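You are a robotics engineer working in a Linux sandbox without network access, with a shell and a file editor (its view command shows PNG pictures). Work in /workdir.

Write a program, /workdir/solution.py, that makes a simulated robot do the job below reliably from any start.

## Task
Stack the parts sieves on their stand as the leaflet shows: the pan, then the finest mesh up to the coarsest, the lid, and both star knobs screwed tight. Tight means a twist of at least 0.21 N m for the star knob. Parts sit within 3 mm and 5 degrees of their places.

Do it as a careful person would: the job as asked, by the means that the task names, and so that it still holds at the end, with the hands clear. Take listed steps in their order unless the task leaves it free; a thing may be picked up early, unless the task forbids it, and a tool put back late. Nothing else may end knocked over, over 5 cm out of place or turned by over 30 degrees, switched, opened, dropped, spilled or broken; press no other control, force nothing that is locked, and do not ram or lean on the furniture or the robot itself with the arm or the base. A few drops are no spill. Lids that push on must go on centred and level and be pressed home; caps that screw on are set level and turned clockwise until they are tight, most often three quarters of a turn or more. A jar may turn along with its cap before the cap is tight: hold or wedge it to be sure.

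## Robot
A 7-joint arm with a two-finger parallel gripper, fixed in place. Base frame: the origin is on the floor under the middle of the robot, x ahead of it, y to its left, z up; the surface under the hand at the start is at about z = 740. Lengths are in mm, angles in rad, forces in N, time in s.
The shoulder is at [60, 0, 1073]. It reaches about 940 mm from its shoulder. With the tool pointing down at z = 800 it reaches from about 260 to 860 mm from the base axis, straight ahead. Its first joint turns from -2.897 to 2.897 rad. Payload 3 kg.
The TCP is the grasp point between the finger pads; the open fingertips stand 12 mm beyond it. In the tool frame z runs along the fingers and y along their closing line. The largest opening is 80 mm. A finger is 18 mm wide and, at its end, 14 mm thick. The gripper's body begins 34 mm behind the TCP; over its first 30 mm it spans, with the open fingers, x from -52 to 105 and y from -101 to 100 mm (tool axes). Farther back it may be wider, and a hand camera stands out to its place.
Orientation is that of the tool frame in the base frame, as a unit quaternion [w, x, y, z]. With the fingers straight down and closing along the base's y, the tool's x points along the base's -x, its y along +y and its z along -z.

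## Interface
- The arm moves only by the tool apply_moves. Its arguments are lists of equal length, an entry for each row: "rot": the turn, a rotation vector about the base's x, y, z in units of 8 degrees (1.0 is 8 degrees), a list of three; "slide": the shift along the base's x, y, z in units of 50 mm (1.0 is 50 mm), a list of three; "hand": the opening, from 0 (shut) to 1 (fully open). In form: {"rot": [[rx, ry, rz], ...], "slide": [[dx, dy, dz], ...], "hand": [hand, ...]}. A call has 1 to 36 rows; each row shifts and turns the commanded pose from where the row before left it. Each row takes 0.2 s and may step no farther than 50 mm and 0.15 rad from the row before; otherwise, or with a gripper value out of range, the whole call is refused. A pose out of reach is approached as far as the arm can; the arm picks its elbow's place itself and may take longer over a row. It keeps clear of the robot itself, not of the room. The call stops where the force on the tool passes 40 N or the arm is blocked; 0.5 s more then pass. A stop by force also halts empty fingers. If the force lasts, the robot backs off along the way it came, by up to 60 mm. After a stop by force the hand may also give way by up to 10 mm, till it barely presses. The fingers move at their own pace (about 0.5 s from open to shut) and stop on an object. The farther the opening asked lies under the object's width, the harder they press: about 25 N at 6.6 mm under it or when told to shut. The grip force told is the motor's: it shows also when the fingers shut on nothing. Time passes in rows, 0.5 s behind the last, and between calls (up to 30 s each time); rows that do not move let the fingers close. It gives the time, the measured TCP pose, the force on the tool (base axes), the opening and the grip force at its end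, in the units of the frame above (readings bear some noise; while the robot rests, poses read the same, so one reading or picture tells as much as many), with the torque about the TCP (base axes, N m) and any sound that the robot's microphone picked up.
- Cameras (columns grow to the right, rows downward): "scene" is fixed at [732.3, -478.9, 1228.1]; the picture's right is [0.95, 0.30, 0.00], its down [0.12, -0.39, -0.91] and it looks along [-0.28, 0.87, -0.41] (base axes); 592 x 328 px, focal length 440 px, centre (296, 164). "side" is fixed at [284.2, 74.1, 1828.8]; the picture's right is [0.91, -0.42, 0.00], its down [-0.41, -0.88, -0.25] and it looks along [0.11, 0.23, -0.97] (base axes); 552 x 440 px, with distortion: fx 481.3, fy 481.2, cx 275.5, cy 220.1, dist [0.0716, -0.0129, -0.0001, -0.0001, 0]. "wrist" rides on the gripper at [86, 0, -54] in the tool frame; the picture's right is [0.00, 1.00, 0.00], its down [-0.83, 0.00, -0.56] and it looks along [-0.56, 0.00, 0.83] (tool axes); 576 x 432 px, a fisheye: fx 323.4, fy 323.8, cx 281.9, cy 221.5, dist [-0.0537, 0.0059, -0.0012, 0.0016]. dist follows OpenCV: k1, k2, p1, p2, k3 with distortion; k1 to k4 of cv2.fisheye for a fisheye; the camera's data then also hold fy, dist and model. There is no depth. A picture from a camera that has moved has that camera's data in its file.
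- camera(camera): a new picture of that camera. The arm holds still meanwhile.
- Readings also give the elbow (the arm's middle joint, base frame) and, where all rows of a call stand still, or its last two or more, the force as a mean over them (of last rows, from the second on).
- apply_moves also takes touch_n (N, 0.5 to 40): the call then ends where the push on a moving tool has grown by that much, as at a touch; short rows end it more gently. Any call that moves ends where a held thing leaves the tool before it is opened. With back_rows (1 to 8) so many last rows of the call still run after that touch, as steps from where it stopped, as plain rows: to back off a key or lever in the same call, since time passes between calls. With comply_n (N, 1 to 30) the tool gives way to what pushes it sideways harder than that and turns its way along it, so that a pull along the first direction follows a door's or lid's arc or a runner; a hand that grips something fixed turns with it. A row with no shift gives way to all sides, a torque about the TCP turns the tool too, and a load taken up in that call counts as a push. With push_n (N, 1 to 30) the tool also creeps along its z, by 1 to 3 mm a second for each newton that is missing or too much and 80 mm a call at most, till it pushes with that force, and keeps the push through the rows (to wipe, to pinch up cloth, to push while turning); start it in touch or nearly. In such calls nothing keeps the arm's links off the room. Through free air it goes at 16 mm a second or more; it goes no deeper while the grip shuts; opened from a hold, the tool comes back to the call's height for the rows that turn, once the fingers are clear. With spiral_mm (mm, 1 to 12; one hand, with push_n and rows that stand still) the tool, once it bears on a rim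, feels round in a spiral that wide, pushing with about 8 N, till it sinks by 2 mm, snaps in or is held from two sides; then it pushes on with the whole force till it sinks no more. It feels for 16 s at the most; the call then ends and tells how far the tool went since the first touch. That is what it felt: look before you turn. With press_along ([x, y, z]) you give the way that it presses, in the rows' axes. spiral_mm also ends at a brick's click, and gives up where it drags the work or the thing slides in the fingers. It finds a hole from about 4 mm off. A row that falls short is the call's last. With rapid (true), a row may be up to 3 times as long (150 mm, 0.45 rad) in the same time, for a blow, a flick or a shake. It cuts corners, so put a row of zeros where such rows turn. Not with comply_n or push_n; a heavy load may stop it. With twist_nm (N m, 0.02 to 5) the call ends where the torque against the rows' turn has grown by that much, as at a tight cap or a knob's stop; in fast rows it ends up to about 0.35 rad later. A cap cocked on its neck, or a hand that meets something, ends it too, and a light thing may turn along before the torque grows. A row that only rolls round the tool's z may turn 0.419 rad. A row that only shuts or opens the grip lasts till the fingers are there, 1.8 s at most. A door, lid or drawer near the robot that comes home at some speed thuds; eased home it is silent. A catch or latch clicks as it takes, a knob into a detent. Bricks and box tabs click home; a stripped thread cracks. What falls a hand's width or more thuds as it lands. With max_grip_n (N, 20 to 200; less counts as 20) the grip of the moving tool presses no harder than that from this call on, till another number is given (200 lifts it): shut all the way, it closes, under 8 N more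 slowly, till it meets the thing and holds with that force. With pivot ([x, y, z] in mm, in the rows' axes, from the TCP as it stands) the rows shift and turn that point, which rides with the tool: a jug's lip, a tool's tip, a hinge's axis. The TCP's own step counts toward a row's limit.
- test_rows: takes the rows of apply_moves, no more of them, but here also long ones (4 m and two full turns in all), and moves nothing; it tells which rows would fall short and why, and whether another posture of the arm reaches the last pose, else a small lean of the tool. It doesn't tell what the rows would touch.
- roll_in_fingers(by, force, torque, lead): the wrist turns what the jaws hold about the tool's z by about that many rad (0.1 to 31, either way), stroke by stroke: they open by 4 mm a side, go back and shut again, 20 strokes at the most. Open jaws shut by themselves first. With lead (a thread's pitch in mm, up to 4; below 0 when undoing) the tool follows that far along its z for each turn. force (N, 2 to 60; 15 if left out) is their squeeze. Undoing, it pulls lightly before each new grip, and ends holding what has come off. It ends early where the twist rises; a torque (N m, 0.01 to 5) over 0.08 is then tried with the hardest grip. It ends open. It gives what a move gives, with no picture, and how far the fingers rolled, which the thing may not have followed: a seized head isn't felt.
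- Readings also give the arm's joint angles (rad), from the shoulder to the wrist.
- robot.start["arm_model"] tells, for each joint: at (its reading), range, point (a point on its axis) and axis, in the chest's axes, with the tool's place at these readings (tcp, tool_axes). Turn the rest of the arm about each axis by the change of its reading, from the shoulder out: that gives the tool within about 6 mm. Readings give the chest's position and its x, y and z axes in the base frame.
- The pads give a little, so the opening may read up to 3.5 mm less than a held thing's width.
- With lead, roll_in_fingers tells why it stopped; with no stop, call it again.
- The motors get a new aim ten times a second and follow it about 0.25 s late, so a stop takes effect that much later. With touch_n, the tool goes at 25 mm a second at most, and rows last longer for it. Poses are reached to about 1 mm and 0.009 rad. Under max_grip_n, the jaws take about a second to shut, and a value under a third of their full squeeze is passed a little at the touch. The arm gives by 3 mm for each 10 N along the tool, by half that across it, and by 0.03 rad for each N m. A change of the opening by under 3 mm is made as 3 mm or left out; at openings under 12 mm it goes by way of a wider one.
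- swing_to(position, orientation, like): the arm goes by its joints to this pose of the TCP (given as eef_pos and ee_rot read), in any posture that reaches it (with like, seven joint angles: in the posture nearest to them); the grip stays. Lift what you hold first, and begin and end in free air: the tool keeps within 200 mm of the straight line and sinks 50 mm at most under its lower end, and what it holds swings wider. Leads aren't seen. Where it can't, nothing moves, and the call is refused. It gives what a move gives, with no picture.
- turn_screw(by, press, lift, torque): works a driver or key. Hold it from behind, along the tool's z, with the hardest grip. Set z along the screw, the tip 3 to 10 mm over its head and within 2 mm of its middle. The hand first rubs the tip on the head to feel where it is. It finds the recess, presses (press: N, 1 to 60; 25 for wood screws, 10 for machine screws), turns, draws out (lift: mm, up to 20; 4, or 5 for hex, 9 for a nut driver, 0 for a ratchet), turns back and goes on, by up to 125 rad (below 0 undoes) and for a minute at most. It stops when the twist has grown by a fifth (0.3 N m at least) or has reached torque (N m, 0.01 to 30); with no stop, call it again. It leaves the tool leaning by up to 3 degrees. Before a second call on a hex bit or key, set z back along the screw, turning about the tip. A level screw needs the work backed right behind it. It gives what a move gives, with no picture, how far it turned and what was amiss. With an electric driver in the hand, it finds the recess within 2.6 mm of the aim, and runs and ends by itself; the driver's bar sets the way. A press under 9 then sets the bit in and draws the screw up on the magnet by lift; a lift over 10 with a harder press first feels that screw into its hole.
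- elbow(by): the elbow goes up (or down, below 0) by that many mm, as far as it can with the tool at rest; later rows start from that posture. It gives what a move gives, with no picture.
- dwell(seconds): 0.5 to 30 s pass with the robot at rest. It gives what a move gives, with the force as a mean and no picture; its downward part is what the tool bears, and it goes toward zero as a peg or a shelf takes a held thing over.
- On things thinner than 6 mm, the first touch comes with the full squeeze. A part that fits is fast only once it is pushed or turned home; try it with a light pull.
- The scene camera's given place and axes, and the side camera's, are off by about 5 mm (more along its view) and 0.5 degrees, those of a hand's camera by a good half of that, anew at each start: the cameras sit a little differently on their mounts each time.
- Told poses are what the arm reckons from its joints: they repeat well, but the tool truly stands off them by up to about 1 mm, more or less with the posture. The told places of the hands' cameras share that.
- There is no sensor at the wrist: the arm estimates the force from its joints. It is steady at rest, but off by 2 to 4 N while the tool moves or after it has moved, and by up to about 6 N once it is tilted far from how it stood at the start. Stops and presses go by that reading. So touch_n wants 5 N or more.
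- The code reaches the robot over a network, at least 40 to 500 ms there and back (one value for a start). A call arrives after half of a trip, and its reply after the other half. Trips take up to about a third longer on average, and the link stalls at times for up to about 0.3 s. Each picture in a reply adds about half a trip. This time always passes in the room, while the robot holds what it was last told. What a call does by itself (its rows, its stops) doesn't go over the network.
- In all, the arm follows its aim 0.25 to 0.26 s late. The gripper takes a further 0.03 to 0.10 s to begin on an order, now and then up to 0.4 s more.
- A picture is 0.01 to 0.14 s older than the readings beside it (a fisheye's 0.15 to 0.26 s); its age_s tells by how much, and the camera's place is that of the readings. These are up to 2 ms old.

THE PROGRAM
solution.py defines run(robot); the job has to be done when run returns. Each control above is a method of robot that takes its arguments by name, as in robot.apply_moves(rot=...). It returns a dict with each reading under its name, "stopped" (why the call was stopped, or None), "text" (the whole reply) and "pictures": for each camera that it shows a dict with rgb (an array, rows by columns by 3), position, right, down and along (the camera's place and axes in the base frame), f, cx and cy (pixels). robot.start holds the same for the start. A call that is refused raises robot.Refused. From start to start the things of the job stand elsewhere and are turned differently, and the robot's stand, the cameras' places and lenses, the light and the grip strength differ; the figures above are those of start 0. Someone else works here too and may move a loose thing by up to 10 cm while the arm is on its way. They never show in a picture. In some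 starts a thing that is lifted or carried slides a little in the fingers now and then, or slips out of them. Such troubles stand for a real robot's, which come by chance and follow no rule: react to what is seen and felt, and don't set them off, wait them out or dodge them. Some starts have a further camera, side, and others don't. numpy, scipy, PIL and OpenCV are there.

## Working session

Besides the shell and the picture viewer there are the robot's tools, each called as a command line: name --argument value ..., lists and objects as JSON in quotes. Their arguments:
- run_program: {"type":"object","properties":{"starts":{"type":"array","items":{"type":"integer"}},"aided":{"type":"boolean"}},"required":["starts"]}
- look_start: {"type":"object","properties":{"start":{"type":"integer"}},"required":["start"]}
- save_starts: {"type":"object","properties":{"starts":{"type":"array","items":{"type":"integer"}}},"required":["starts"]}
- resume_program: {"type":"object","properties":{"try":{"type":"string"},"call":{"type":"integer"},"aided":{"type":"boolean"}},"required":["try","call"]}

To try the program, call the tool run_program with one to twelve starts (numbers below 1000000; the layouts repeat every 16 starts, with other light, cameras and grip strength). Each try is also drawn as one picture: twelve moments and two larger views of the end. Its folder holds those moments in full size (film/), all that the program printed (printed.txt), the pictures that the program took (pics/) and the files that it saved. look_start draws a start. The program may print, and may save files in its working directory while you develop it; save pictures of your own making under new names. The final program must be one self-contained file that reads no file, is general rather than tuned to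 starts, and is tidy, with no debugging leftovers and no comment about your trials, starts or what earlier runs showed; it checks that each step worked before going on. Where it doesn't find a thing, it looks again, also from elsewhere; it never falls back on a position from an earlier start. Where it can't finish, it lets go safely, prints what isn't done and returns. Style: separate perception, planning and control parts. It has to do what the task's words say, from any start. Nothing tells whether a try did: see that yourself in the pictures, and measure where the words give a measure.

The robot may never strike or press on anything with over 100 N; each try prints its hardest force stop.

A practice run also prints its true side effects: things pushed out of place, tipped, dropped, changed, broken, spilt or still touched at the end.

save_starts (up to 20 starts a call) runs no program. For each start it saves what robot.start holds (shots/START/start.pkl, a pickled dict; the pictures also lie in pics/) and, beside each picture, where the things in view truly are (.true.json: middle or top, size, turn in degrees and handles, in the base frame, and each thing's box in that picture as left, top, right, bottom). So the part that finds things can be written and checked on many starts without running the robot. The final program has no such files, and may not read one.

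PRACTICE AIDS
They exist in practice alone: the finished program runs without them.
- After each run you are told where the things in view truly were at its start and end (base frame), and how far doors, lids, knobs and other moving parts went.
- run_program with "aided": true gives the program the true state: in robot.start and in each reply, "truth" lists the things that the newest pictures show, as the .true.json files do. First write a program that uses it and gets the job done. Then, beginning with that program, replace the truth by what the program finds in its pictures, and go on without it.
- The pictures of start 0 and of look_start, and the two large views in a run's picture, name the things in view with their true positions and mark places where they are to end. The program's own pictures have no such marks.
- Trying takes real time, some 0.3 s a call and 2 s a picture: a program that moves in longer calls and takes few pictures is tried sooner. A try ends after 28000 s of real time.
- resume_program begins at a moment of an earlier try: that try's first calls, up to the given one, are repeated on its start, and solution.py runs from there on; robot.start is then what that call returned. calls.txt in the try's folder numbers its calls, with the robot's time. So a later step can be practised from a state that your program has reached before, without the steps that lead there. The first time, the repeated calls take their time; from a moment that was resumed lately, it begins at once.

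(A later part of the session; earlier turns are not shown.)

```bash
cd /workdir; echo "== 10"; sed -n '/#30 /,/#42 /p' runs/029_start10/trace.txt | cut -c1-260; echo "== 15"; sed -n '/#30 /,/#42 /p' runs/029_start15/trace.txt | cut -c1-260; echo "== 4"; sed -n '/#28 /,/#75 /p' runs/029_start4/trace.txt | cut -c1-260
```

```text
== 10
  53 #30 apply 1 {'max_grip_n': 200.0} -> t 39.3 [504.3, 68.6, 769.5] F [2.3, 1.0, -1.6] M [-0.07, 0.26, 0.09] gap 4.1/20  
  55 #31 apply 5  -> t 40.9 [504.2, 68.3, 824.2] F [-1.0, 0.6, 0.7] M [-0.12, 0.05, 0.02] gap 4.1/20  
  57 #32 pic 9 ('grey catc', [550.0, 41.0], 794.0, 36.0, 0)
  58     held pan 0.88/132 p [-0.13  0.11 -0.12] yaw 0.0 tilt [ 0.55 -0.37]
  64 #34 apply 17  -> t 46.0 [424.8, 199.1, 802.3] F [-0.8, 0.0, -0.1] M [0.15, -0.07, 0.09] gap 15.9/0  
  66 #35 apply 1 {'max_grip_n': 200.0} -> t 47.0 [424.8, 199.1, 802.3] F [-0.9, 0.4, 0.2] M [0.11, -0.1, 0.13] gap 3.0/20  
  66 DROP at row 16 of 17
  66 Setback: DROPPED.
  67 #36 apply 1 {'max_grip_n': 200.0} -> t 47.8 [424.8, 199.1, 802.3] F [-1.1, 0.3, 0.4] M [0.17, -0.04, 0.1] gap 3.0/20  
  73 #38 apply 16  -> t 52.0 [496.6, 39.9, 787.3] F [1.0, 1.4, -1.6] M [0.06, 0.11, 0.07] gap 3.0/20 stopped in row 16: the force on the tool passed its limit at 40 N (the 
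  73 While letting go: stopped in row 16: the force on the tool passed its limit at 40 N (the readings are from after the stop); the commanded pose is now the measured one.
  73 STATE at call 38
  77 #40 apply 16  -> t 55.9 [613.3, 13.0, 1118.4] F [0.7, 0.5, -1.2] M [0.27, 0.18, 0.03] gap 3.0/20  
  79 #41 pic 10 ('grey catc', [606.0, -41.0], 1050.0, -27.0, 19)
  82 #43 apply 8  -> t 58.5 [542.8, 271.8, 1119.0] F [1.5, -0.8, -1.2] M [0.22, 0.4, 0.07] gap 3.0/20  
  84 #44 pic 11 ('grey catc', [560.0, 221.0], 1050.0, 1.0, 19)
  88 #46 apply 8  -> t 61.1 [358.4, 466.1, 1118.5] F [0.4, -0.2, -1.6] M [0.06, 0.03, -0.08] gap 2.7/20  
  90 #47 pic 12 ('grey catc', [396.0, 429.0], 1045.0, 29.0, 20)
  91     stand 0.80/312 p [469.63 229.3  740.  ] yaw -44.9 tilt [0. 0.]
  91     see fine sieve 0.86/121 p [117.17 505.83 740.  ] yaw 0.0 tilt [0. 0.]
  91     see medium sieve 0.29/124 p [774.62  48.83 740.  ] yaw 0.0 tilt [0. 0.]
  91     see coarse sieve 0.89/155 p [266.75 338.81 740.  ] yaw 0.0 tilt [0. 0.]
  92     see lid 0.57/151 p [423.04 609.04 740.  ] yaw 14.9 tilt [0. 0.]
  92     see first knob 0.45/194 p [555.6 302.7 740. ] yaw 27.7 tilt [0. 0.]
  92     see second knob 0.37/28 p [ 64.53 544.66 740.  ] yaw -7.6 tilt [0. 0.]
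  93     spots [('0.34', array([-132.,  540.,  800.])), ('0.31', array([224., 896., 800.])), ('0.27', array([145., 817., 800.])), ('0.23', array([ 36., 708., 800.])), ('0.23', array([ 561., -153.,  800.])), ('0.21', array([-23., 649., 800.]))]
  99 #49 apply 14  -> t 67.0 [-109.4, 466.6, 911.1] F [0.1, 1.5, 0.6] M [-0.24, 0.05, -0.01] gap 2.7/20  
 101 #50 pic 13 ('grey catc', [-64.0, 493.0], 836.0, 82.0, 17)
 106 #52 apply 14  -> t 70.8 [15.3, 536.8, 971.6] F [-0.4, 0.6, -0.6] M [-0.16, -0.2, 0.0] gap 2.7/20  
 109 #53 pic 14 ('grey catc', [7.0, 589.0], 896.0, 153.0, 17)
 125     tumbled pan [-132.  540.  800.] 2 0.09/195 p [-131.55  432.47  740.  ] yaw 0.0 tilt [0. 0.] 0.19/269 p [-116.35  463.22  763.4 ] yaw -130.0 tilt [40.1  32.93]
 135 #55 apply 18  -> t 81.1 [195.9, 752.3, 971.7] F [0.3, -1.2, 1.0] M [0.2, 0.11, 0.14] gap 2.7/20  
 137 #56 pic 15 ('grey catc', [249.0, 753.0], 895.0, 53.0, 18)
 143     tumbled pan [224.38 896.38 800.  ] 1 0.10/93 p [156.27 925.32 740.  ] yaw 0.0 tilt [0. 0.] 0.32/79 p [163.75 791.83 833.81] yaw 15.9 tilt [-34.56  29.45]
 147 #58 apply 4  -> t 85.7 [127.7, 671.4, 971.6] F [2.0, -0.5, 1.0] M [0.18, 0.23, 0.22] gap 2.7/20  
 149 #59 pic 16 ('grey catc', [180.0, 676.0], 895.0, 57.0, 18)
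 154 #61 apply 14  -> t 89.4 [213.3, 781.7, 912.5] F [0.9, -0.7, 0.1] M [0.19, 0.15, 0.07] gap 2.7/20  
 155 #62 pic 17 ('grey catc', [227.0, 832.0], 835.0, 127.0, 18)
 168     tumbled pan [145.19 817.19 800.  ] 2 0.03/192 p [ 51.52 819.3  740.  ] yaw 0.0 tilt [0. 0.] 0.15/177 p [ 90.02 789.46 775.14] yaw 23.3 tilt [-31.75  46.15]
 180 #64 apply 27  -> t 100.0 [530.9, 373.3, 976.3] F [0.3, 0.9, -2.2] M [-0.12, 0.26, -0.11] gap 0.0/16 stopped in row 24: the held thing left the tool; the commanded pose is ['heard: thud']
 180 Setback: stopped in row 24: the held thing left the tool; the commanded pose is now the measured one.
 181 #65 apply 1 {'max_grip_n': 200.0} -> t 101.0 [531.1, 373.3, 976.5] F [0.2, 0.4, -1.4] M [0.06, 0.22, 0.03] gap 15.9/0  
 182 #66 apply 6  -> t 102.8 [556.1, 374.2, 1041.4] F [0.7, -0.4, -0.2] M [0.27, 0.25, 0.02] gap 15.9/0  
 182 STATE at call 66
 183 #68 apply 8  -> t 105.1 [359.4, 466.9, 1119.4] F [1.5, -1.5, -0.7] M [0.26, 0.12, -0.24] gap 15.9/0  
 185 #69 pic 18
 187 #71 apply 8  -> t 107.8 [543.5, 270.9, 1119.2] F [0.7, 0.1, -1.0] M [-0.04, 0.29, 0.06] gap 15.9/0  
 189 #72 pic 19
 191 #74 apply 8  -> t 110.5 [614.2, 12.5, 1118.9] F [1.2, 0.6, -0.6] M [0.06, 0.14, 0.1] gap 15.9/0  
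 193 #75 pic 20
 193     stand 0.88/312 p [469.32 229.92 740.  ] yaw -44.9 tilt [0. 0.]
 193     see fine sieve 0.86/121 p [116.73 506.7  740.  ] yaw 0.0 tilt [0. 0.]
 193     see medium sieve 0.74/130 p [774.48  48.11 740.  ] yaw 0.0 tilt [0. 0.]
 193     see coarse sieve 0.88/158 p [266.61 339.45 740.  ] yaw 0.0 tilt [0. 0.]
 193     see lid 0.75/158 p [422.52 610.81 740.  ] yaw 15.4 tilt [0. 0.]
 194     see first knob 0.74/191 p [588.23 273.61 740.  ] yaw 52.8 tilt [0. 0.]
 194     see second knob 0.56/198 p [640.81 -50.22 740.  ] yaw 60.3 tilt [0. 0.]
 195     spots [('0.33', array([-132.,  540.,  800.])), ('0.31', array([531., 372., 765.])), ('0.29', array([224., 896., 800.])), ('0.28', array([145., 817., 800.])), ('0.26', array([521., 362., 800.])), ('0.25', array([ 46., 718., 800.]))]
 199 #77 apply 25  -> t 118.2 [-109.0, 466.6, 912.4] F [2.8, -0.6, 0.3] M [0.04, 0.44, 0.31] gap 15.9/0  
 201 #78 pic 21
 204 #80 apply 14  -> t 122.0 [15.3, 537.0, 971.1] F [0.9, 1.6, -0.6] M [-0.11, 0.07, 0.07] gap 15.9/0  
 206 #81 pic 22
 210     tumbled pan [-132.  540.  800.] 2 0.11/192 p [-131.12  430.34  740.  ] yaw 0.0 tilt [0. 0.] 0.23/126 p [-94.3  591.2  735.39] yaw 12.0 tilt [-31.91  32.8 ]
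 215 #83 apply 24  -> t 131.3 [540.2, 382.6, 902.3] F [0.9, 2.3, -1.8] M [-0.3, 0.13, -0.03] gap 15.9/0  
 217 #84 pic 23
 219 #86 apply 17  -> t 135.6 [524.8, 383.8, 900.4] F [0.5, 1.8, -2.0] M [0.03, 0.04, -0.06] gap 15.9/0  
 222 #87 pic 24
 227     tumbled pan [531.27 371.71 765.  ] 2 0.79/175 p [531.33 363.94 740.  ] yaw 0.0 tilt [0. 0.] 0.80/175 p [531.26 363.91 740.27] yaw -0.4 tilt [ 0.2  -0.06]
 227     offset pan [ 62.01 134.02 -13.7 ] 0.0
 231 #89 apply 9  -> t 143.5 [480.1, 377.7, 840.1] F [1.8, -0.7, -0.2] M [0.02, 0.14, 0.06] gap 30.0/0  
 233 #90 pic 25 ('grey catc', [531.0, 364.0], 740.0, -81.0, 0) ('sieve sta', [470.0, 230.0], 740.0, -45.0, 0)
 233     see pan 0.72/170 p [531.6  364.34 740.  ] yaw 0.0 tilt [0. 0.]
 234 #91 apply 5  -> t 145.4 [479.6, 378.4, 804.9] F [1.5, -0.2, 0.3] M [0.14, 0.1, 0.1] gap 30.0/0  
 235 #92 apply 10 {'touch_n': 8} -> t 148.0 [479.9, 378.6, 770.5] F [1.3, 0.6, 1.9] M [-0.03, 0.16, 0.25] gap 30.0/0  
 236 #93 apply 1 {'max_grip_n': 200.0} -> t 149.0 [479.9, 378.6, 770.4] F [1.0, 0.7, 1.9] M [-0.06, 0.12, 0.16] gap 3.8/20  
 238 #94 apply 5  -> t 150.6 [479.4, 378.2, 825.2] F [0.6, 0.3, -0.6] M [0.13, 0.06, -0.1] gap 3.8/20  
 241 #95 pic 26 ('grey catc', [532.0, 364.0], 795.0, -81.0, 0) ('star knob', [589.0, 273.0], 740.0, -2.0, 0) ('sieve sta', [470.0, 230.0], 740.0, -45.0, 0)
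 241     held pan 0.73/133 p [-0.05  0.09 -0.98] yaw 0.0 tilt [ 0.52 -0.25]
 246 #97 apply 13  -> t 154.3 [422.3, 202.4, 804.3] F [0.3, -0.7, -0.7] M [0.34, 0.15, -0.1] gap 3.2/19  
 248 #98 pic 27 ('grey catc', [469.0, 229.0], 773.0, -33.0, 1) ('sieve sta', [470.0, 230.0], 740.0, -45.0, 0)
 248     held pan 0.74/134 p [-0.31 -0.25 -0.5 ] yaw -0.0 tilt [0.36 0.79]
 248     stand 0.91/148 p [469.53 229.8  740.  ] yaw -44.9 tilt [0. 0.]
 250 #99 apply 2  -> t 155.7 [423.2, 202.5, 804.4] F [1.3, 0.4, 0.6] M [0.18, 0.24, -0.07] gap 3.2/20  
 254 #100 apply 14 {'touch_n': 6} -> t 158.8 [424.3, 202.9, 785.0] F [-0.1, -0.1, 0.0] M [-0.08, 0.02, 0.27] gap 3.2/20 stopped in row 13: the force on the tool changed by as much as was ask 
 254     depth [1.53 0.27 0.49]
 257 #101 pic 28 ('grey catc', [471.0, 229.0], 754.0, -33.0, 1) ('sieve sta', [470.0, 230.0], 740.0, -45.0, 0)
 257     held pan 0.90/133 p [0.12 0.   0.01] yaw 0.0 tilt [-0.13  0.  ]
 257     offset pan [1.61 0.44 0.56] 0.1965965350994293
 259 #102 apply 1 {'max_grip_n': 200.0} -> t 160.2 [423.4, 202.7, 784.8] F [0.2, 1.2, -1.2] M [0.02, -0.07, -0.02] gap 19.2/0  
 260 #103 apply 6  -> t 162.0 [422.5, 201.8, 854.9] F [1.3, 0.3, 0.2] M [-0.02, 0.26, -0.16] gap 19.2/0  
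 262 #104 pic 29 ('grey catc', [470.0, 229.0], 754.0, -33.0, 0) ('sieve sta', [470.0, 230.0], 740.0, -45.0, 0)
 262     stand 0.89/188 p [469.25 229.71 740.  ] yaw -44.8 tilt [0. 0.]
 262     see pan 0.91/173 p [470.09 230.2  753.47] yaw 45.1 tilt [-0.02 -0.4 ]
 262     offset pan [ 0.84  0.49 -0.23] 0.40129117815985205
 262     offset fine sieve [-352.94  276.74  -45.7 ] 0.0
 265 #106 apply 17  -> t 166.6 [77.1, 468.6, 839.6] F [1.0, 1.1, -0.6] M [0.08, 0.23, 0.08] gap 30.2/0  
 266 #107 pic 30 ('yellow fi', [119.0, 506.0], 740.0, 11.0, 0)
 267     see fine sieve 0.90/171 p [118.94 506.67 740.  ] yaw 0.0 tilt [0. 0.]
 268 #108 apply 5  -> t 168.5 [79.7, 468.8, 804.3] F [-0.1, 1.8, 0.2] M [0.09, -0.17, 0.13] gap 30.2/0  
 269 #109 apply 10 {'touch_n': 8} -> t 171.2 [79.6, 468.8, 769.3] F [-1.0, -0.2, -0.7] M [0.31, -0.19, 0.11] gap 30.2/0  
 270 #110 apply 1 {'max_grip_n': 200.0} -> t 172.2 [79.7, 468.9, 769.5] F [-0.7, -0.8, -0.6] M [0.43, -0.17, 0.11] gap 4.3/20  
 272 #111 apply 5  -> t 173.8 [80.3, 468.6, 824.9] F [-1.6, -1.4, -1.6] M [0.15, -0.1, -0.02] gap 4.3/20  
 273 #112 pic 31 ('yellow fi', [118.0, 507.0], 794.0, 12.0, 1) ('red coars', [268.0, 340.0], 740.0, 27.0, 0)
 274     held fine sieve 0.88/131 p [ 0.03 -0.18  0.12] yaw 0.0 tilt [0.08 0.45]
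 279 #114 apply 12  -> t 177.8 [361.2, 314.3, 965.2] F [0.0, 0.7, -1.4] M [-0.04, 0.21, 0.07] gap 16.2/0  ['heard: thud']
 279 #115 apply 1 {'max_grip_n': 200.0} -> t 178.8 [361.0, 314.7, 965.2] F [-0.6, 0.4, -1.8] M [-0.11, 0.1, 0.13] gap 0.0/15  
 279 DROP at row 10 of 19
 279 Setback: DROPPED.
 280 #116 apply 1 {'max_grip_n': 200.0} -> t 179.6 [361.0, 314.7, 965.2] F [-0.6, 0.4, -1.9] M [-0.11, 0.1, 0.12] gap 0.0/14  
 280 #117 apply 1 {'max_grip_n': 200.0} -> t 180.6 [361.0, 314.7, 965.2] F [-0.6, 0.5, -1.9] M [-0.11, 0.1, 0.13] gap 15.9/0  
 281 #118 apply 6  -> t 182.4 [360.8, 314.1, 1035.4] F [2.3, 1.2, 0.7] M [-0.14, 0.27, -0.02] gap 15.9/0  
 281 STATE at call 118
 283 #120 apply 13  -> t 185.7 [358.3, 466.9, 1119.2] F [1.5, 0.3, -1.1] M [0.06, -0.12, 0.09] gap 15.9/0  
 285 #121 pic 32
 287 #123 apply 8  -> t 188.2 [542.4, 272.1, 1119.0] F [2.2, 0.9, -0.6] M [-0.06, 0.29, 0.02] gap 15.9/0  
 289 #124 pic 33
 291 #126 apply 8  -> t 190.7 [613.6, 13.3, 1118.8] F [1.6, 1.5, -1.4] M [0.02, 0.17, 0.2] gap 15.9/0  
 292 #127 pic 34
 292     stand 0.84/489 p [469.46 229.9  740.  ] yaw -44.9 tilt [0. 0.]
 293     see medium sieve 0.73/130 p [774.83  47.97 740.  ] yaw 0.0 tilt [0. 0.]
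 293     see coarse sieve 0.85/158 p [267.52 339.4  740.  ] yaw 0.0 tilt [0. 0.]
 293     see lid 0.77/162 p [423.37 611.2  740.  ] yaw 15.8 tilt [0. 0.]
 293     see first knob 0.74/186 p [588.83 273.95 740.  ] yaw 57.6 tilt [0. 0.]
 293     see second knob 0.59/197 p [641.11 -50.09 740.  ] yaw 60.4 tilt [0. 0.]
 294     spots [('0.28', array([373., 431., 765.])), ('0.25', array([383., 421., 800.])), ('0.13', array([418., 323., 882.])), ('0.12', array([448., 393., 882.])), ('0.12', array([438., 383., 824.])), ('0.11', array([399., 343., 853.]))]
 297 #129 apply 18  -> t 196.3 [339.8, 420.3, 897.9] F [0.9, 0.1, -0.1] M [0.05, 0.28, -0.23] gap 15.9/0  
 298 #130 pic 35
 305 #132 apply 18  -> t 200.8 [364.1, 440.5, 898.4] F [1.0, 0.1, -1.6] M [-0.09, 0.08, -0.07] gap 15.9/0  
 308 #133 pic 36
 314     tumbled fine sieve [372.87 431.11 765.  ] 2 0.91/218 p [376.6  426.37 740.  ] yaw 0.0 tilt [0. 0.] 0.91/219 p [376.76 426.6  739.46] yaw -1.1 tilt [-0.18 -0.26]
 314     offset fine sieve [-93.28 196.22 -45.7 ] 0.0
 318 #135 apply 9  -> t 208.1 [322.7, 426.6, 840.0] F [1.6, -0.7, 0.4] M [0.12, 0.18, 0.06] gap 30.0/0  
 321 #136 pic 37 ('yellow fi', [377.0, 427.0], 740.0, -4.0, 0) ('red coars', [268.0, 339.0], 740.0, 27.0, 0)
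 321     see fine sieve 0.90/169 p [376.55 426.51 740.  ] yaw 0.0 tilt [0. 0.]
 322 #137 apply 5  -> t 210.0 [322.8, 426.3, 804.9] F [-1.0, -0.6, 0.5] M [0.14, -0.15, 0.17] gap 30.0/0  
 324 #138 apply 10 {'touch_n': 8} -> t 212.6 [323.0, 426.8, 770.1] F [0.6, -0.2, -0.7] M [0.19, 0.06, 0.26] gap 30.0/0  
 326 #139 apply 1 {'max_grip_n': 200.0} -> t 213.6 [323.0, 426.8, 770.1] F [0.4, -0.1, -0.7] M [0.19, 0.02, 0.27] gap 4.3/20  
 328 #140 apply 5  -> t 215.2 [322.9, 427.0, 825.9] F [1.7, 0.4, -1.4] M [-0.13, 0.11, 0.08] gap 4.3/20  
 330 #141 pic 38 ('yellow fi', [377.0, 427.0], 795.0, -4.0, 0) ('red coars', [268.0, 339.0], 740.0, 27.0, 0)
 330     held fine sieve 0.89/135 p [-0.1  -0.16 -0.53] yaw -0.0 tilt [0.45 0.29]
 336 #143 apply 18  -> t 220.0 [425.0, 199.1, 836.4] F [-0.7, -0.8, -2.0] M [0.23, -0.14, 0.19] gap 4.3/20  
 338 #144 pic 39 ('grey catc', [470.0, 229.0], 754.0, -33.0, 0) ('yellow fi', [469.0, 230.0], 804.0, 30.0, 2) ('sieve sta', [470.0, 230.0], 740.0, -45.0, 0)
 338     held fine sieve 0.89/140 p [-0.05  0.97 -0.69] yaw 0.0 tilt [ 0.15 -1.8 ]
 338     stand 0.92/209 p [469.25 229.62 740.  ] yaw -44.8 tilt [0. 0.]
 339 #145 apply 2  -> t 221.4 [426.0, 199.1, 836.2] F [-0.1, -0.4, -1.9] M [0.09, -0.09, 0.08] gap 4.3/20  
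 344 #146 apply 14 {'touch_n': 6} -> t 224.5 [426.0, 199.4, 816.3] F [-0.6, -1.2, 1.5] M [0.03, 0.01, 0.23] gap 4.3/20 stopped in row 13: the force on the tool changed by as much as was ask 
 344     depth [ 0.85  0.39 -0.06]
 346 #147 pic 40 ('grey catc', [470.0, 229.0], 754.0, -33.0, 0) ('yellow fi', [470.0, 230.0], 786.0, 30.0, 0) ('sieve sta', [470.0, 230.0], 740.0, -45.0, 0)
 346     held fine sieve 0.88/139 p [ 0.03 -0.09  0.11] yaw 0.0 tilt [-0.01  0.2 ]
 346     offset fine sieve [0.63 0.83 0.13] 0.10379533554879737
 348 #148 apply 1 {'max_grip_n': 200.0} -> t 225.8 [426.0, 199.3, 816.2] F [-0.7, -1.2, 0.9] M [0.06, -0.03, 0.23] gap 20.2/0  
 349 #149 apply 6  -> t 227.6 [423.7, 200.1, 886.0] F [1.3, -0.2, 0.3] M [-0.03, 0.05, -0.23] gap 20.2/0  
 350 #150 pic 41 ('yellow fi', [470.0, 230.0], 786.0, 30.0, 0) ('sieve sta', [470.0, 230.0], 740.0, -45.0, 0)
 350     stand 0.91/156 p [469.46 229.77 740.  ] yaw -44.8 tilt [0. 0.]
 350     see fine sieve 0.91/172 p [470.05 230.69 785.45] yaw 35.2 tilt [-0.11 -0.56]
 350     offset fine sieve [ 0.17  0.68 -0.25] 0.5678726508145203
 350     offset medium sieve [ 305.07 -182.26  -77.7 ] 0.0
 353 #152 apply 17  -> t 232.2 [736.6, 86.9, 839.4] F [0.1, -1.6, -0.2] M [0.14, -0.02, -0.06] gap 30.2/0  
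 355 #153 pic 42 ('green med', [775.0, 47.0], 740.0, -49.0, 0) ('star knob', [642.0, -51.0], 740.0, 179.0, 0)
 355     see medium sieve 0.88/169 p [775.26  47.64 740.  ] yaw 0.0 tilt [0. 0.]
 357 #154 apply 5  -> t 234.1 [736.4, 86.2, 804.6] F [1.7, -0.2, -1.3] M [0.23, 0.05, -0.16] gap 30.2/0  
< truncated lines 163-789 >
 402 #162 apply 10 {'touch_n': 8} -> t 325.3 [260.5, 423.1, 770.1] F [1.4, 1.5, -0.2] M [-0.19, 0.19, 0.12] gap 30.1/0  
 403 #163 apply 1 {'max_grip_n': 200.0} -> t 326.6 [260.7, 423.0, 770.3] F [1.9, 1.1, 0.5] M [-0.13, 0.22, 0.12] gap 4.2/45  
 406 #164 apply 5  -> t 328.4 [260.1, 423.2, 825.6] F [-1.5, 0.6, -3.0] M [-0.14, -0.11, 0.01] gap 4.2/45  
 407 #165 pic 48 ('yellow fi', [313.0, 437.0], 795.0, 155.0, 0)
 408     held fine sieve 0.83/129 p [-1.39 -0.62 -0.33] yaw 0.0 tilt [0.22 0.19]
 416 #167 apply 13  -> t 333.3 [422.7, 345.9, 835.9] F [-1.3, 1.1, -2.3] M [-0.36, -0.14, 0.09] gap 4.2/46  
 418 #168 pic 49 ('grey catc', [471.0, 372.0], 754.0, -29.0, 0) ('yellow fi', [469.0, 372.0], 805.0, 170.0, 0) ('sieve sta', [470.0, 371.0], 740.0, -45.0, 0)
 418     held fine sieve 0.86/129 p [-0.14 -0.08 -0.07] yaw 0.0 tilt [ 0.31 -0.02]
 419     stand 0.88/255 p [469.2  371.33 740.  ] yaw -45.3 tilt [0. 0.]
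 420 #169 apply 2  -> t 335.4 [423.8, 346.5, 836.7] F [-0.6, 0.6, -1.5] M [-0.28, -0.04, 0.16] gap 4.2/45  
 424 #170 apply 15 {'touch_n': 6} -> t 338.7 [423.6, 346.4, 816.3] F [-0.2, 0.4, -1.0] M [-0.02, -0.1, 0.21] gap 4.2/45 stopped in row 12: the force on the tool changed by as much as was ask 
 424     depth [-0.26  0.55  0.7 ]
 425 #171 pic 50 ('grey catc', [471.0, 372.0], 754.0, -29.0, 0) ('yellow fi', [471.0, 372.0], 786.0, 170.0, 0) ('sieve sta', [470.0, 371.0], 740.0, -45.0, 0)
 426     held fine sieve 0.86/130 p [0.06 0.05 0.13] yaw 0.0 tilt [-0.07 -0.02]
 426     offset fine sieve [-0.31  0.61  0.68] 0.22126609133487488
 428 #172 apply 1 {'max_grip_n': 200.0} -> t 340.7 [423.6, 346.4, 816.3] F [-0.4, 0.7, -0.8] M [0.02, -0.1, 0.22] gap 20.2/0  
 429 #173 apply 6  -> t 342.8 [423.9, 346.0, 886.3] F [-1.4, 0.8, 0.0] M [-0.14, -0.01, 0.14] gap 20.2/0  
 431 #174 pic 51 ('yellow fi', [471.0, 372.0], 786.0, 170.0, 0) ('sieve sta', [470.0, 371.0], 740.0, -45.0, 0)
 431     stand 0.84/208 p [469.03 371.43 740.  ] yaw -45.2 tilt [0. 0.]
 431     see fine sieve 0.91/171 p [469.58 372.76 786.31] yaw 14.8 tilt [-0.28 -0.54]
 431     offset fine sieve [0.13 0.8  0.61] 0.6074174445946802
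 431     offset medium sieve [ 324.31 -223.48  -77.7 ] 0.0
 434 #176 apply 16  -> t 348.0 [746.9, 175.5, 839.7] F [0.8, 2.1, -2.3] M [-0.27, 0.04, 0.21] gap 30.1/0  
 436 #177 pic 52 ('green med', [795.0, 147.0], 740.0, 139.0, 0)
 436     see medium sieve 0.88/170 p [793.65 148.67 740.  ] yaw 0.0 tilt [0. 0.]
 437 #178 apply 5  -> t 350.5 [746.6, 176.4, 805.1] F [-1.3, 0.5, 0.8] M [-0.06, -0.13, 0.11] gap 30.1/0  
 439 #179 apply 10 {'touch_n': 8} -> t 353.4 [746.9, 176.1, 770.0] F [-1.2, 0.8, -1.3] M [-0.04, -0.16, 0.02] gap 30.1/0  
 440 #180 apply 1 {'max_grip_n': 200.0} -> t 354.7 [746.8, 175.9, 770.1] F [-1.3, 0.8, -1.1] M [-0.09, -0.18, 0.04] gap 3.5/45  
 442 #181 apply 5  -> t 356.5 [746.8, 176.6, 824.8] F [1.3, 0.5, -2.2] M [-0.13, 0.18, 0.05] gap 3.5/46  
 443 #182 pic 53 ('green med', [794.0, 149.0], 795.0, 139.0, 0)
 444     held medium sieve 0.86/127 p [-1.25  0.99  0.21] yaw 0.0 tilt [ 0.2  -0.27]
 453 #184 apply 17  -> t 362.5 [369.3, 284.8, 946.9] F [0.2, -0.8, -0.4] M [-0.07, 0.08, 0.08] gap 15.5/0  
 454 #185 apply 1 {'max_grip_n': 200.0} -> t 363.6 [369.1, 285.0, 947.0] F [-0.1, -0.5, -0.8] M [-0.06, 0.05, 0.1] gap 0.0/31  ['heard: thud']
 454 DROP at row 15 of 22
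 454 Setback: DROPPED.
 455 #186 apply 1 {'max_grip_n': 200.0} -> t 364.7 [369.2, 284.9, 946.9] F [-0.2, -0.5, -0.9] M [-0.06, 0.06, 0.1] gap 0.0/30  
 456 #187 apply 1 {'max_grip_n': 200.0} -> t 365.9 [369.2, 284.9, 946.9] F [0.0, -0.5, -1.0] M [-0.06, 0.07, 0.09] gap 16.0/0  
 457 #188 apply 6  -> t 368.0 [368.4, 285.0, 1017.6] F [0.0, 2.0, -1.4] M [-0.25, 0.0, 0.0] gap 16.0/0  
 457 STATE at call 188
 460 #190 apply 11  -> t 371.4 [248.9, 526.0, 1122.8] F [-1.1, 2.3, -0.9] M [-0.26, -0.03, 0.36] gap 16.0/0  
 461 #191 pic 54
 463 #193 apply 8  -> t 374.9 [474.0, 375.0, 1123.7] F [-0.1, 0.2, -1.2] M [0.05, 0.16, 0.04] gap 16.0/0  
 464 #194 pic 55
 466 #196 apply 8  -> t 378.4 [602.2, 136.7, 1123.8] F [-0.9, 0.6, -2.5] M [-0.14, 0.22, 0.1] gap 16.0/0  
 467 #197 pic 56
 468     stand 0.72/567 p [469.43 372.24 740.  ] yaw -44.9 tilt [0. 0.]
 468     see coarse sieve 0.89/168 p [212.2  492.06 740.  ] yaw 0.0 tilt [0. 0.]
 468     see lid 0.77/156 p [353.24 711.14 740.  ] yaw 72.3 tilt [0. 0.]
 469     see first knob 0.74/184 p [611.08 296.79 740.  ] yaw 25.1 tilt [0. 0.]
 469     see second knob 0.61/193 p [696.6  309.53 740.  ] yaw 39.3 tilt [0. 0.]
 471     spots []
 474 #199 apply 10  -> t 384.4 [547.5, 448.1, 979.4] F [-1.1, 1.9, 0.5] M [-0.14, -0.02, 0.07] gap 16.0/0  
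 475 #200 pic 57
 478 #202 apply 20  -> t 391.1 [549.3, 451.0, 979.5] F [-0.8, 0.7, -0.7] M [-0.11, -0.07, 0.13] gap 16.0/0  
 480 #203 pic 58
 482 #205 apply 20  -> t 397.0 [367.7, 520.3, 965.0] F [-1.1, 0.2, 0.1] M [-0.05, -0.06, 0.15] gap 16.0/0  
 484 #206 pic 59
 487 #208 apply 18  -> t 402.5 [443.0, 557.0, 980.0] F [-1.5, 0.9, -1.0] M [-0.15, -0.17, 0.12] gap 16.0/0  
 489 #209 pic 60
 492 #211 apply 23  -> t 409.0 [653.8, 344.0, 979.8] F [0.3, 1.3, -0.3] M [-0.1, 0.27, 0.06] gap 16.0/0  
 494 #212 pic 61
 497 #214 apply 18  -> t 414.4 [669.8, 264.4, 964.9] F [-0.6, 2.6, 0.1] M [-0.14, 0.07, 0.03] gap 16.0/0  
 498 #215 pic 62
 502     spots []
 506 #217 apply 20  -> t 422.3 [102.4, 624.7, 964.6] F [-0.4, -0.2, -0.4] M [-0.04, -0.02, 0.24] gap 16.0/0  
 507 #218 pic 63
 509 #220 apply 16  -> t 427.4 [225.4, 653.9, 964.7] F [-1.5, 0.4, 0.1] M [-0.06, -0.09, 0.23] gap 16.0/0  
 511 #221 pic 64
 515 #223 apply 28  -> t 435.0 [713.1, 88.6, 965.5] F [-1.7, 0.9, 0.0] M [-0.08, -0.16, 0.03] gap 16.0/0  
 517 #224 pic 65
 519 #226 apply 16  -> t 440.1 [766.5, -26.0, 964.9] F [0.7, 0.0, -0.3] M [0.0, 0.09, 0.17] gap 16.0/0  
 521 #227 pic 66
 524 #229 apply 18  -> t 445.7 [376.6, 278.9, 979.8] F [-0.3, 3.5, -0.4] M [-0.38, 0.08, 0.37] gap 16.0/0  
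 525 #230 pic 67
 529 #232 apply 18  -> t 451.2 [408.8, 203.3, 964.6] F [-0.8, 1.8, -1.3] M [-0.09, -0.01, 0.13] gap 16.0/0  
 530 #233 pic 68
 539     spots [('0.43', array([395., 922., 800.]))]
 544 #235 apply 21  -> t 460.5 [345.5, 784.0, 974.8] F [-1.7, 2.6, 1.5] M [-0.23, -0.19, -0.04] gap 16.0/0  
 545 #236 pic 69
 547     tumbled medium sieve [394.57 921.59 800.  ] 1 0.00/0 0.42/64 p [405.17 996.48 766.23] yaw 20.0 tilt [55.77  2.36]
 547 Setback: the medium sieve was not found.
 548 #237 apply 1 {'max_grip_n': 200.0} -> t 463.6 [345.6, 784.0, 975.2] F [-1.7, 2.7, 1.5] M [-0.23, -0.18, -0.04] gap 32.0/0  
 549 #238 apply 6  -> t 465.7 [338.9, 765.7, 1042.9] F [-1.6, 1.8, -0.6] M [-0.17, -0.07, -0.07] gap 32.0/0  
 549 STATE at call 238
 551 #240 apply 7  -> t 468.3 [248.9, 525.7, 1122.2] F [-1.8, 1.7, 0.0] M [-0.1, -0.04, 0.2] gap 32.0/0  
 552 #241 pic 70
 553 #243 apply 8  -> t 471.9 [473.7, 375.0, 1122.3] F [-0.6, 3.1, -0.3] M [-0.2, -0.04, 0.24] gap 32.0/0  
 555 #244 pic 71
 557 #246 apply 8  -> t 475.4 [601.6, 137.3, 1122.7] F [-0.4, 2.8, -0.4] M [-0.41, 0.01, 0.22] gap 32.0/0  
 558 #247 pic 72
 558     stand 0.75/566 p [469.5  372.39 740.  ] yaw -44.9 tilt [0. 0.]
 558     see coarse sieve 0.90/169 p [212.74 491.99 740.  ] yaw 0.0 tilt [0. 0.]
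 558     see lid 0.78/165 p [353.58 710.71 740.  ] yaw 72.2 tilt [0. 0.]
 559     see first knob 0.78/179 p [610.63 296.59 740.  ] yaw 24.8 tilt [0. 0.]
 559     see second knob 0.70/193 p [696.24 309.56 740.  ] yaw 37.5 tilt [0. 0.]
 560     spots []
 563 #249 apply 10  -> t 481.2 [546.7, 448.3, 978.7] F [-2.0, 3.2, -0.5] M [-0.26, -0.09, 0.27] gap 32.0/0  
 564 #250 pic 73
 567 #252 apply 20  -> t 487.2 [549.2, 450.4, 978.7] F [-1.8, -0.1, -0.9] M [0.15, -0.18, 0.21] gap 32.0/0  
 568 #253 pic 74
 571 #255 apply 20  -> t 493.9 [367.7, 520.2, 964.4] F [-0.5, 2.3, -1.8] M [-0.27, -0.11, 0.16] gap 32.0/0  
 572 #256 pic 75
 575 #258 apply 18  -> t 499.3 [442.3, 556.9, 979.3] F [-1.2, 1.5, -0.8] M [-0.18, -0.12, 0.25] gap 32.0/0  
 577 #259 pic 76
 579 #261 apply 23  -> t 505.8 [653.2, 344.1, 979.1] F [-1.0, 2.7, -0.7] M [-0.33, 0.06, 0.21] gap 32.0/0  
 581 #262 pic 77
 584 #264 apply 18  -> t 511.3 [669.2, 264.6, 964.0] F [0.7, 3.1, 0.1] M [-0.27, 0.01, 0.01] gap 32.0/0  
 585 #265 pic 78
 590     spots []
 594 #267 apply 20  -> t 519.2 [101.5, 624.8, 964.2] F [-1.1, 2.8, -1.0] M [-0.36, -0.18, 0.22] gap 32.0/0  
 595 #268 pic 79
 597 #270 apply 16  -> t 524.4 [225.3, 653.9, 964.0] F [-2.8, 1.8, -1.7] M [-0.27, -0.34, 0.06] gap 32.0/0  
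 599 #271 pic 80
 602 #273 apply 28  -> t 531.9 [713.3, 89.0, 964.8] F [-0.5, 1.9, -1.2] M [-0.24, -0.09, 0.11] gap 32.0/0  
 603 #274 pic 81
 606 #276 apply 16  -> t 537.0 [766.5, -25.4, 964.8] F [-0.1, 2.0, -0.4] M [-0.24, 0.22, 0.19] gap 32.0/0  
 607 #277 pic 82
 610 #279 apply 18  -> t 542.5 [376.5, 278.9, 979.6] F [1.3, 2.7, -1.0] M [-0.16, 0.27, 0.36] gap 32.0/0  
 611 #280 pic 83
 613 #282 apply 18  -> t 548.0 [407.9, 203.5, 963.8] F [-2.2, 2.2, -2.2] M [-0.21, -0.23, 0.1] gap 32.0/0  
 614 #283 pic 84
 627     spots [('0.42', array([395., 922., 800.]))]
 631 #285 apply 21  -> t 557.3 [345.3, 784.4, 975.6] F [-0.4, 0.8, -0.3] M [-0.22, -0.02, 0.11] gap 32.0/0  
 632 #286 pic 85
 636     tumbled medium sieve [394.57 921.59 800.  ] 1 0.00/0 0.43/64 p [444.54 976.81 771.59] yaw 32.9 tilt [-40.21  38.39]
 636 Setback: the medium sieve was not found.
 637 #287 apply 1 {'max_grip_n': 200.0} -> t 560.3 [344.9, 784.0, 975.5] F [-1.5, 0.4, 0.4] M [-0.13, -0.14, 0.11] gap 48.0/0  
 638 #288 apply 6  -> t 562.3 [338.3, 765.7, 1042.8] F [-1.1, 3.7, -2.1] M [-0.34, -0.11, -0.04] gap 48.0/0  
 638 STATE at call 288
 640 #290 apply 7  -> t 565.1 [248.3, 526.0, 1122.4] F [-0.9, 0.6, 0.3] M [-0.03, 0.11, 0.27] gap 48.0/0  
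 641 #291 pic 86
 643 #293 apply 8  -> t 568.7 [473.2, 375.4, 1122.4] F [-0.8, 3.9, -2.0] M [-0.39, 0.16, 0.19] gap 48.0/0  
 644 #294 pic 87
 645 #296 apply 8  -> t 572.2 [600.6, 136.9, 1122.8] F [1.0, 2.1, -1.6] M [-0.26, 0.17, 0.19] gap 48.0/0  
 647 #297 pic 88
 647     stand 0.74/565 p [469.75 372.96 740.  ] yaw -44.7 tilt [0. 0.]
 647     see coarse sieve 0.89/169 p [212.75 492.31 740.  ] yaw 0.0 tilt [0. 0.]
 648     see lid 0.77/165 p [353.51 711.56 740.  ] yaw 72.3 tilt [0. 0.]
 648     see first knob 0.78/174 p [611.1 297.  740. ] yaw 25.5 tilt [0. 0.]
 649     see second knob 0.65/195 p [697.02 310.06 740.  ] yaw 41.0 tilt [0. 0.]
 651     spots []
 653 #299 apply 10  -> t 578.1 [546.8, 449.0, 979.6] F [-0.3, 2.2, 0.6] M [-0.19, 0.0, 0.26] gap 48.0/0  
 654 #300 pic 89
 657 #302 apply 20  -> t 584.0 [548.6, 450.7, 979.2] F [-1.8, 2.4, -0.6] M [-0.08, -0.12, 0.19] gap 48.0/0  
 658 #303 pic 90
 661 #305 apply 20  -> t 590.8 [366.5, 520.4, 964.4] F [-1.1, 2.0, -0.7] M [-0.16, -0.08, 0.14] gap 48.0/0  
 662 #306 pic 91
 665 #308 apply 18  -> t 596.2 [441.9, 557.1, 979.2] F [-0.8, 1.3, 0.2] M [-0.31, 0.02, 0.16] gap 48.0/0  
 667 #309 pic 92
 671 #311 apply 23  -> t 602.7 [652.9, 345.4, 979.4] F [-0.8, 1.4, 0.1] M [-0.42, -0.02, 0.26] gap 48.0/0  
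 672 #312 pic 93
 675 #314 apply 18  -> t 608.2 [668.8, 265.1, 964.1] F [-1.8, 1.5, -0.4] M [-0.21, -0.15, 0.17] gap 48.0/0  
 676 #315 pic 94
 679     spots []
 682 #317 apply 20  -> t 615.9 [100.1, 624.2, 963.7] F [-3.2, 3.3, -0.7] M [-0.42, -0.22, 0.28] gap 48.0/0  
 683 #318 pic 95
 686 #320 apply 16  -> t 621.0 [223.5, 654.0, 964.0] F [-2.2, 1.7, -1.0] M [-0.24, -0.28, 0.14] gap 48.0/0  
 687 #321 pic 96
 690 #323 apply 28  -> t 628.5 [714.4, 89.6, 965.3] F [0.3, 1.3, -1.9] M [-0.21, 0.06, 0.29] gap 48.0/0  
 692 #324 pic 97
 694 #326 apply 16  -> t 633.8 [768.1, -24.6, 965.2] F [-1.4, 2.4, -2.5] M [-0.28, -0.11, 0.14] gap 48.0/0  
 695 #327 pic 98
 698 #329 apply 15  -> t 638.7 [377.4, 279.2, 979.0] F [0.6, 2.1, -2.1] M [-0.17, 0.2, 0.31] gap 48.0/0  
 699 #330 pic 99
 703 #332 apply 18  -> t 644.2 [409.0, 203.5, 963.7] F [-0.4, 2.6, -0.5] M [-0.33, -0.06, 0.14] gap 48.0/0  
 704 #333 pic 100
 714     spots []
 714 Setback: the medium sieve was not found.
 716 #334 apply 1 {'max_grip_n': 200.0} -> t 649.2 [409.0, 203.5, 963.8] F [-0.5, 2.7, -0.5] M [-0.34, -0.08, 0.15] gap 64.0/0  
 717 #335 apply 6  -> t 651.2 [406.9, 207.5, 1033.4] F [-1.3, 2.5, -1.3] M [-0.23, -0.02, 0.19] gap 64.0/0  
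 717 STATE at call 335
 720 #337 apply 17  -> t 655.9 [602.3, 137.7, 1122.7] F [-0.1, 1.6, -1.1] M [-0.15, 0.06, 0.27] gap 64.0/0  
 721 #338 pic 101
 722 #340 apply 8  -> t 659.6 [474.2, 376.6, 1123.5] F [0.3, 0.0, -2.5] M [0.03, 0.06, 0.15] gap 64.0/0  
 724 #341 pic 102
 726 #343 apply 8  -> t 662.9 [248.8, 526.3, 1123.1] F [0.1, 1.7, -2.1] M [-0.28, 0.11, 0.21] gap 64.0/0  
 727 #344 pic 103
 727     stand 0.76/566 p [469.45 372.67 740.  ] yaw -44.7 tilt [0. 0.]
 727     see coarse sieve 0.89/169 p [212.55 492.37 740.  ] yaw 0.0 tilt [0. 0.]
 727     see lid 0.80/167 p [353.4  711.46 740.  ] yaw 72.3 tilt [0. 0.]
 728     see first knob 0.75/179 p [611.13 296.76 740.  ] yaw 23.6 tilt [0. 0.]
 728     see second knob 0.64/194 p [696.66 309.65 740.  ] yaw 39.5 tilt [0. 0.]
 729     spots []
 732 #346 apply 11  -> t 668.4 [547.6, 450.2, 978.7] F [-0.8, 1.3, 0.0] M [-0.18, 0.09, 0.2] gap 64.0/0  
 733 #347 pic 104
 737 #349 apply 22  -> t 674.8 [549.2, 452.2, 979.2] F [-1.5, 0.9, 0.9] M [-0.13, -0.15, 0.22] gap 64.0/0  
 738 #350 pic 105
 742 #352 apply 20  -> t 680.6 [366.9, 519.4, 964.8] F [-0.7, 3.9, -1.6] M [-0.52, -0.03, 0.09] gap 64.0/0  
 743 #353 pic 106
 746 #355 apply 18  -> t 686.1 [442.2, 555.3, 980.2] F [0.7, 1.3, 0.5] M [-0.18, -0.05, -0.02] gap 64.0/0  
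 747 #356 pic 107
 750 #358 apply 23  -> t 692.6 [652.8, 344.3, 979.8] F [-1.3, 3.9, -1.7] M [-0.5, 0.1, 0.25] gap 64.0/0  
 751 #359 pic 108
 753 #361 apply 18  -> t 698.1 [669.1, 264.5, 965.0] F [-1.3, 1.6, -1.1] M [-0.16, -0.08, 0.14] gap 64.0/0  
 754 #362 pic 109
 756     spots []
 759 #364 apply 20  -> t 705.9 [100.3, 624.1, 964.8] F [0.6, 1.4, -0.3] M [-0.11, 0.0, 0.15] gap 64.0/0  
 761 #365 pic 110
 763 #367 apply 16  -> t 711.1 [223.1, 653.3, 964.7] F [-1.4, 2.8, -0.5] M [-0.26, -0.16, 0.18] gap 64.0/0  
 764 #368 pic 111
 767 #370 apply 28  -> t 718.6 [713.9, 90.8, 965.1] F [0.7, 1.8, 1.7] M [-0.18, 0.18, 0.22] gap 64.0/0  
 768 #371 pic 112
 770 #373 apply 16  -> t 723.6 [767.6, -23.1, 965.0] F [0.0, 2.2, -2.0] M [-0.25, 0.06, 0.13] gap 64.0/0  
 771 #374 pic 113
 773 #376 apply 15  -> t 728.5 [377.0, 279.2, 978.9] F [0.4, 3.2, -2.3] M [-0.35, 0.4, 0.38] gap 64.0/0  
 774 #377 pic 114
 777 #379 apply 18  -> t 734.0 [408.6, 204.4, 963.9] F [-3.3, 2.2, -1.1] M [-0.31, -0.23, 0.1] gap 64.0/0  
 778 #380 pic 115
 781     spots []
 781 Setback: the medium sieve was not found.
 783 #381 apply 1 {'max_grip_n': 200.0} -> t 738.9 [408.7, 204.5, 963.9] F [-3.2, 2.2, -1.1] M [-0.3, -0.21, 0.1] gap 80.0/0  
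 784 #382 apply 6  -> t 741.0 [406.9, 208.7, 1033.7] F [-1.0, 2.0, -0.8] M [-0.28, -0.03, 0.08] gap 80.0/0  
 784 STATE at call 382
 784 Not done: the medium sieve is not in its place; the coarse sieve is not in its place; the lid is not in its place; the first knob is not in its place; the second knob is not in its place.
```

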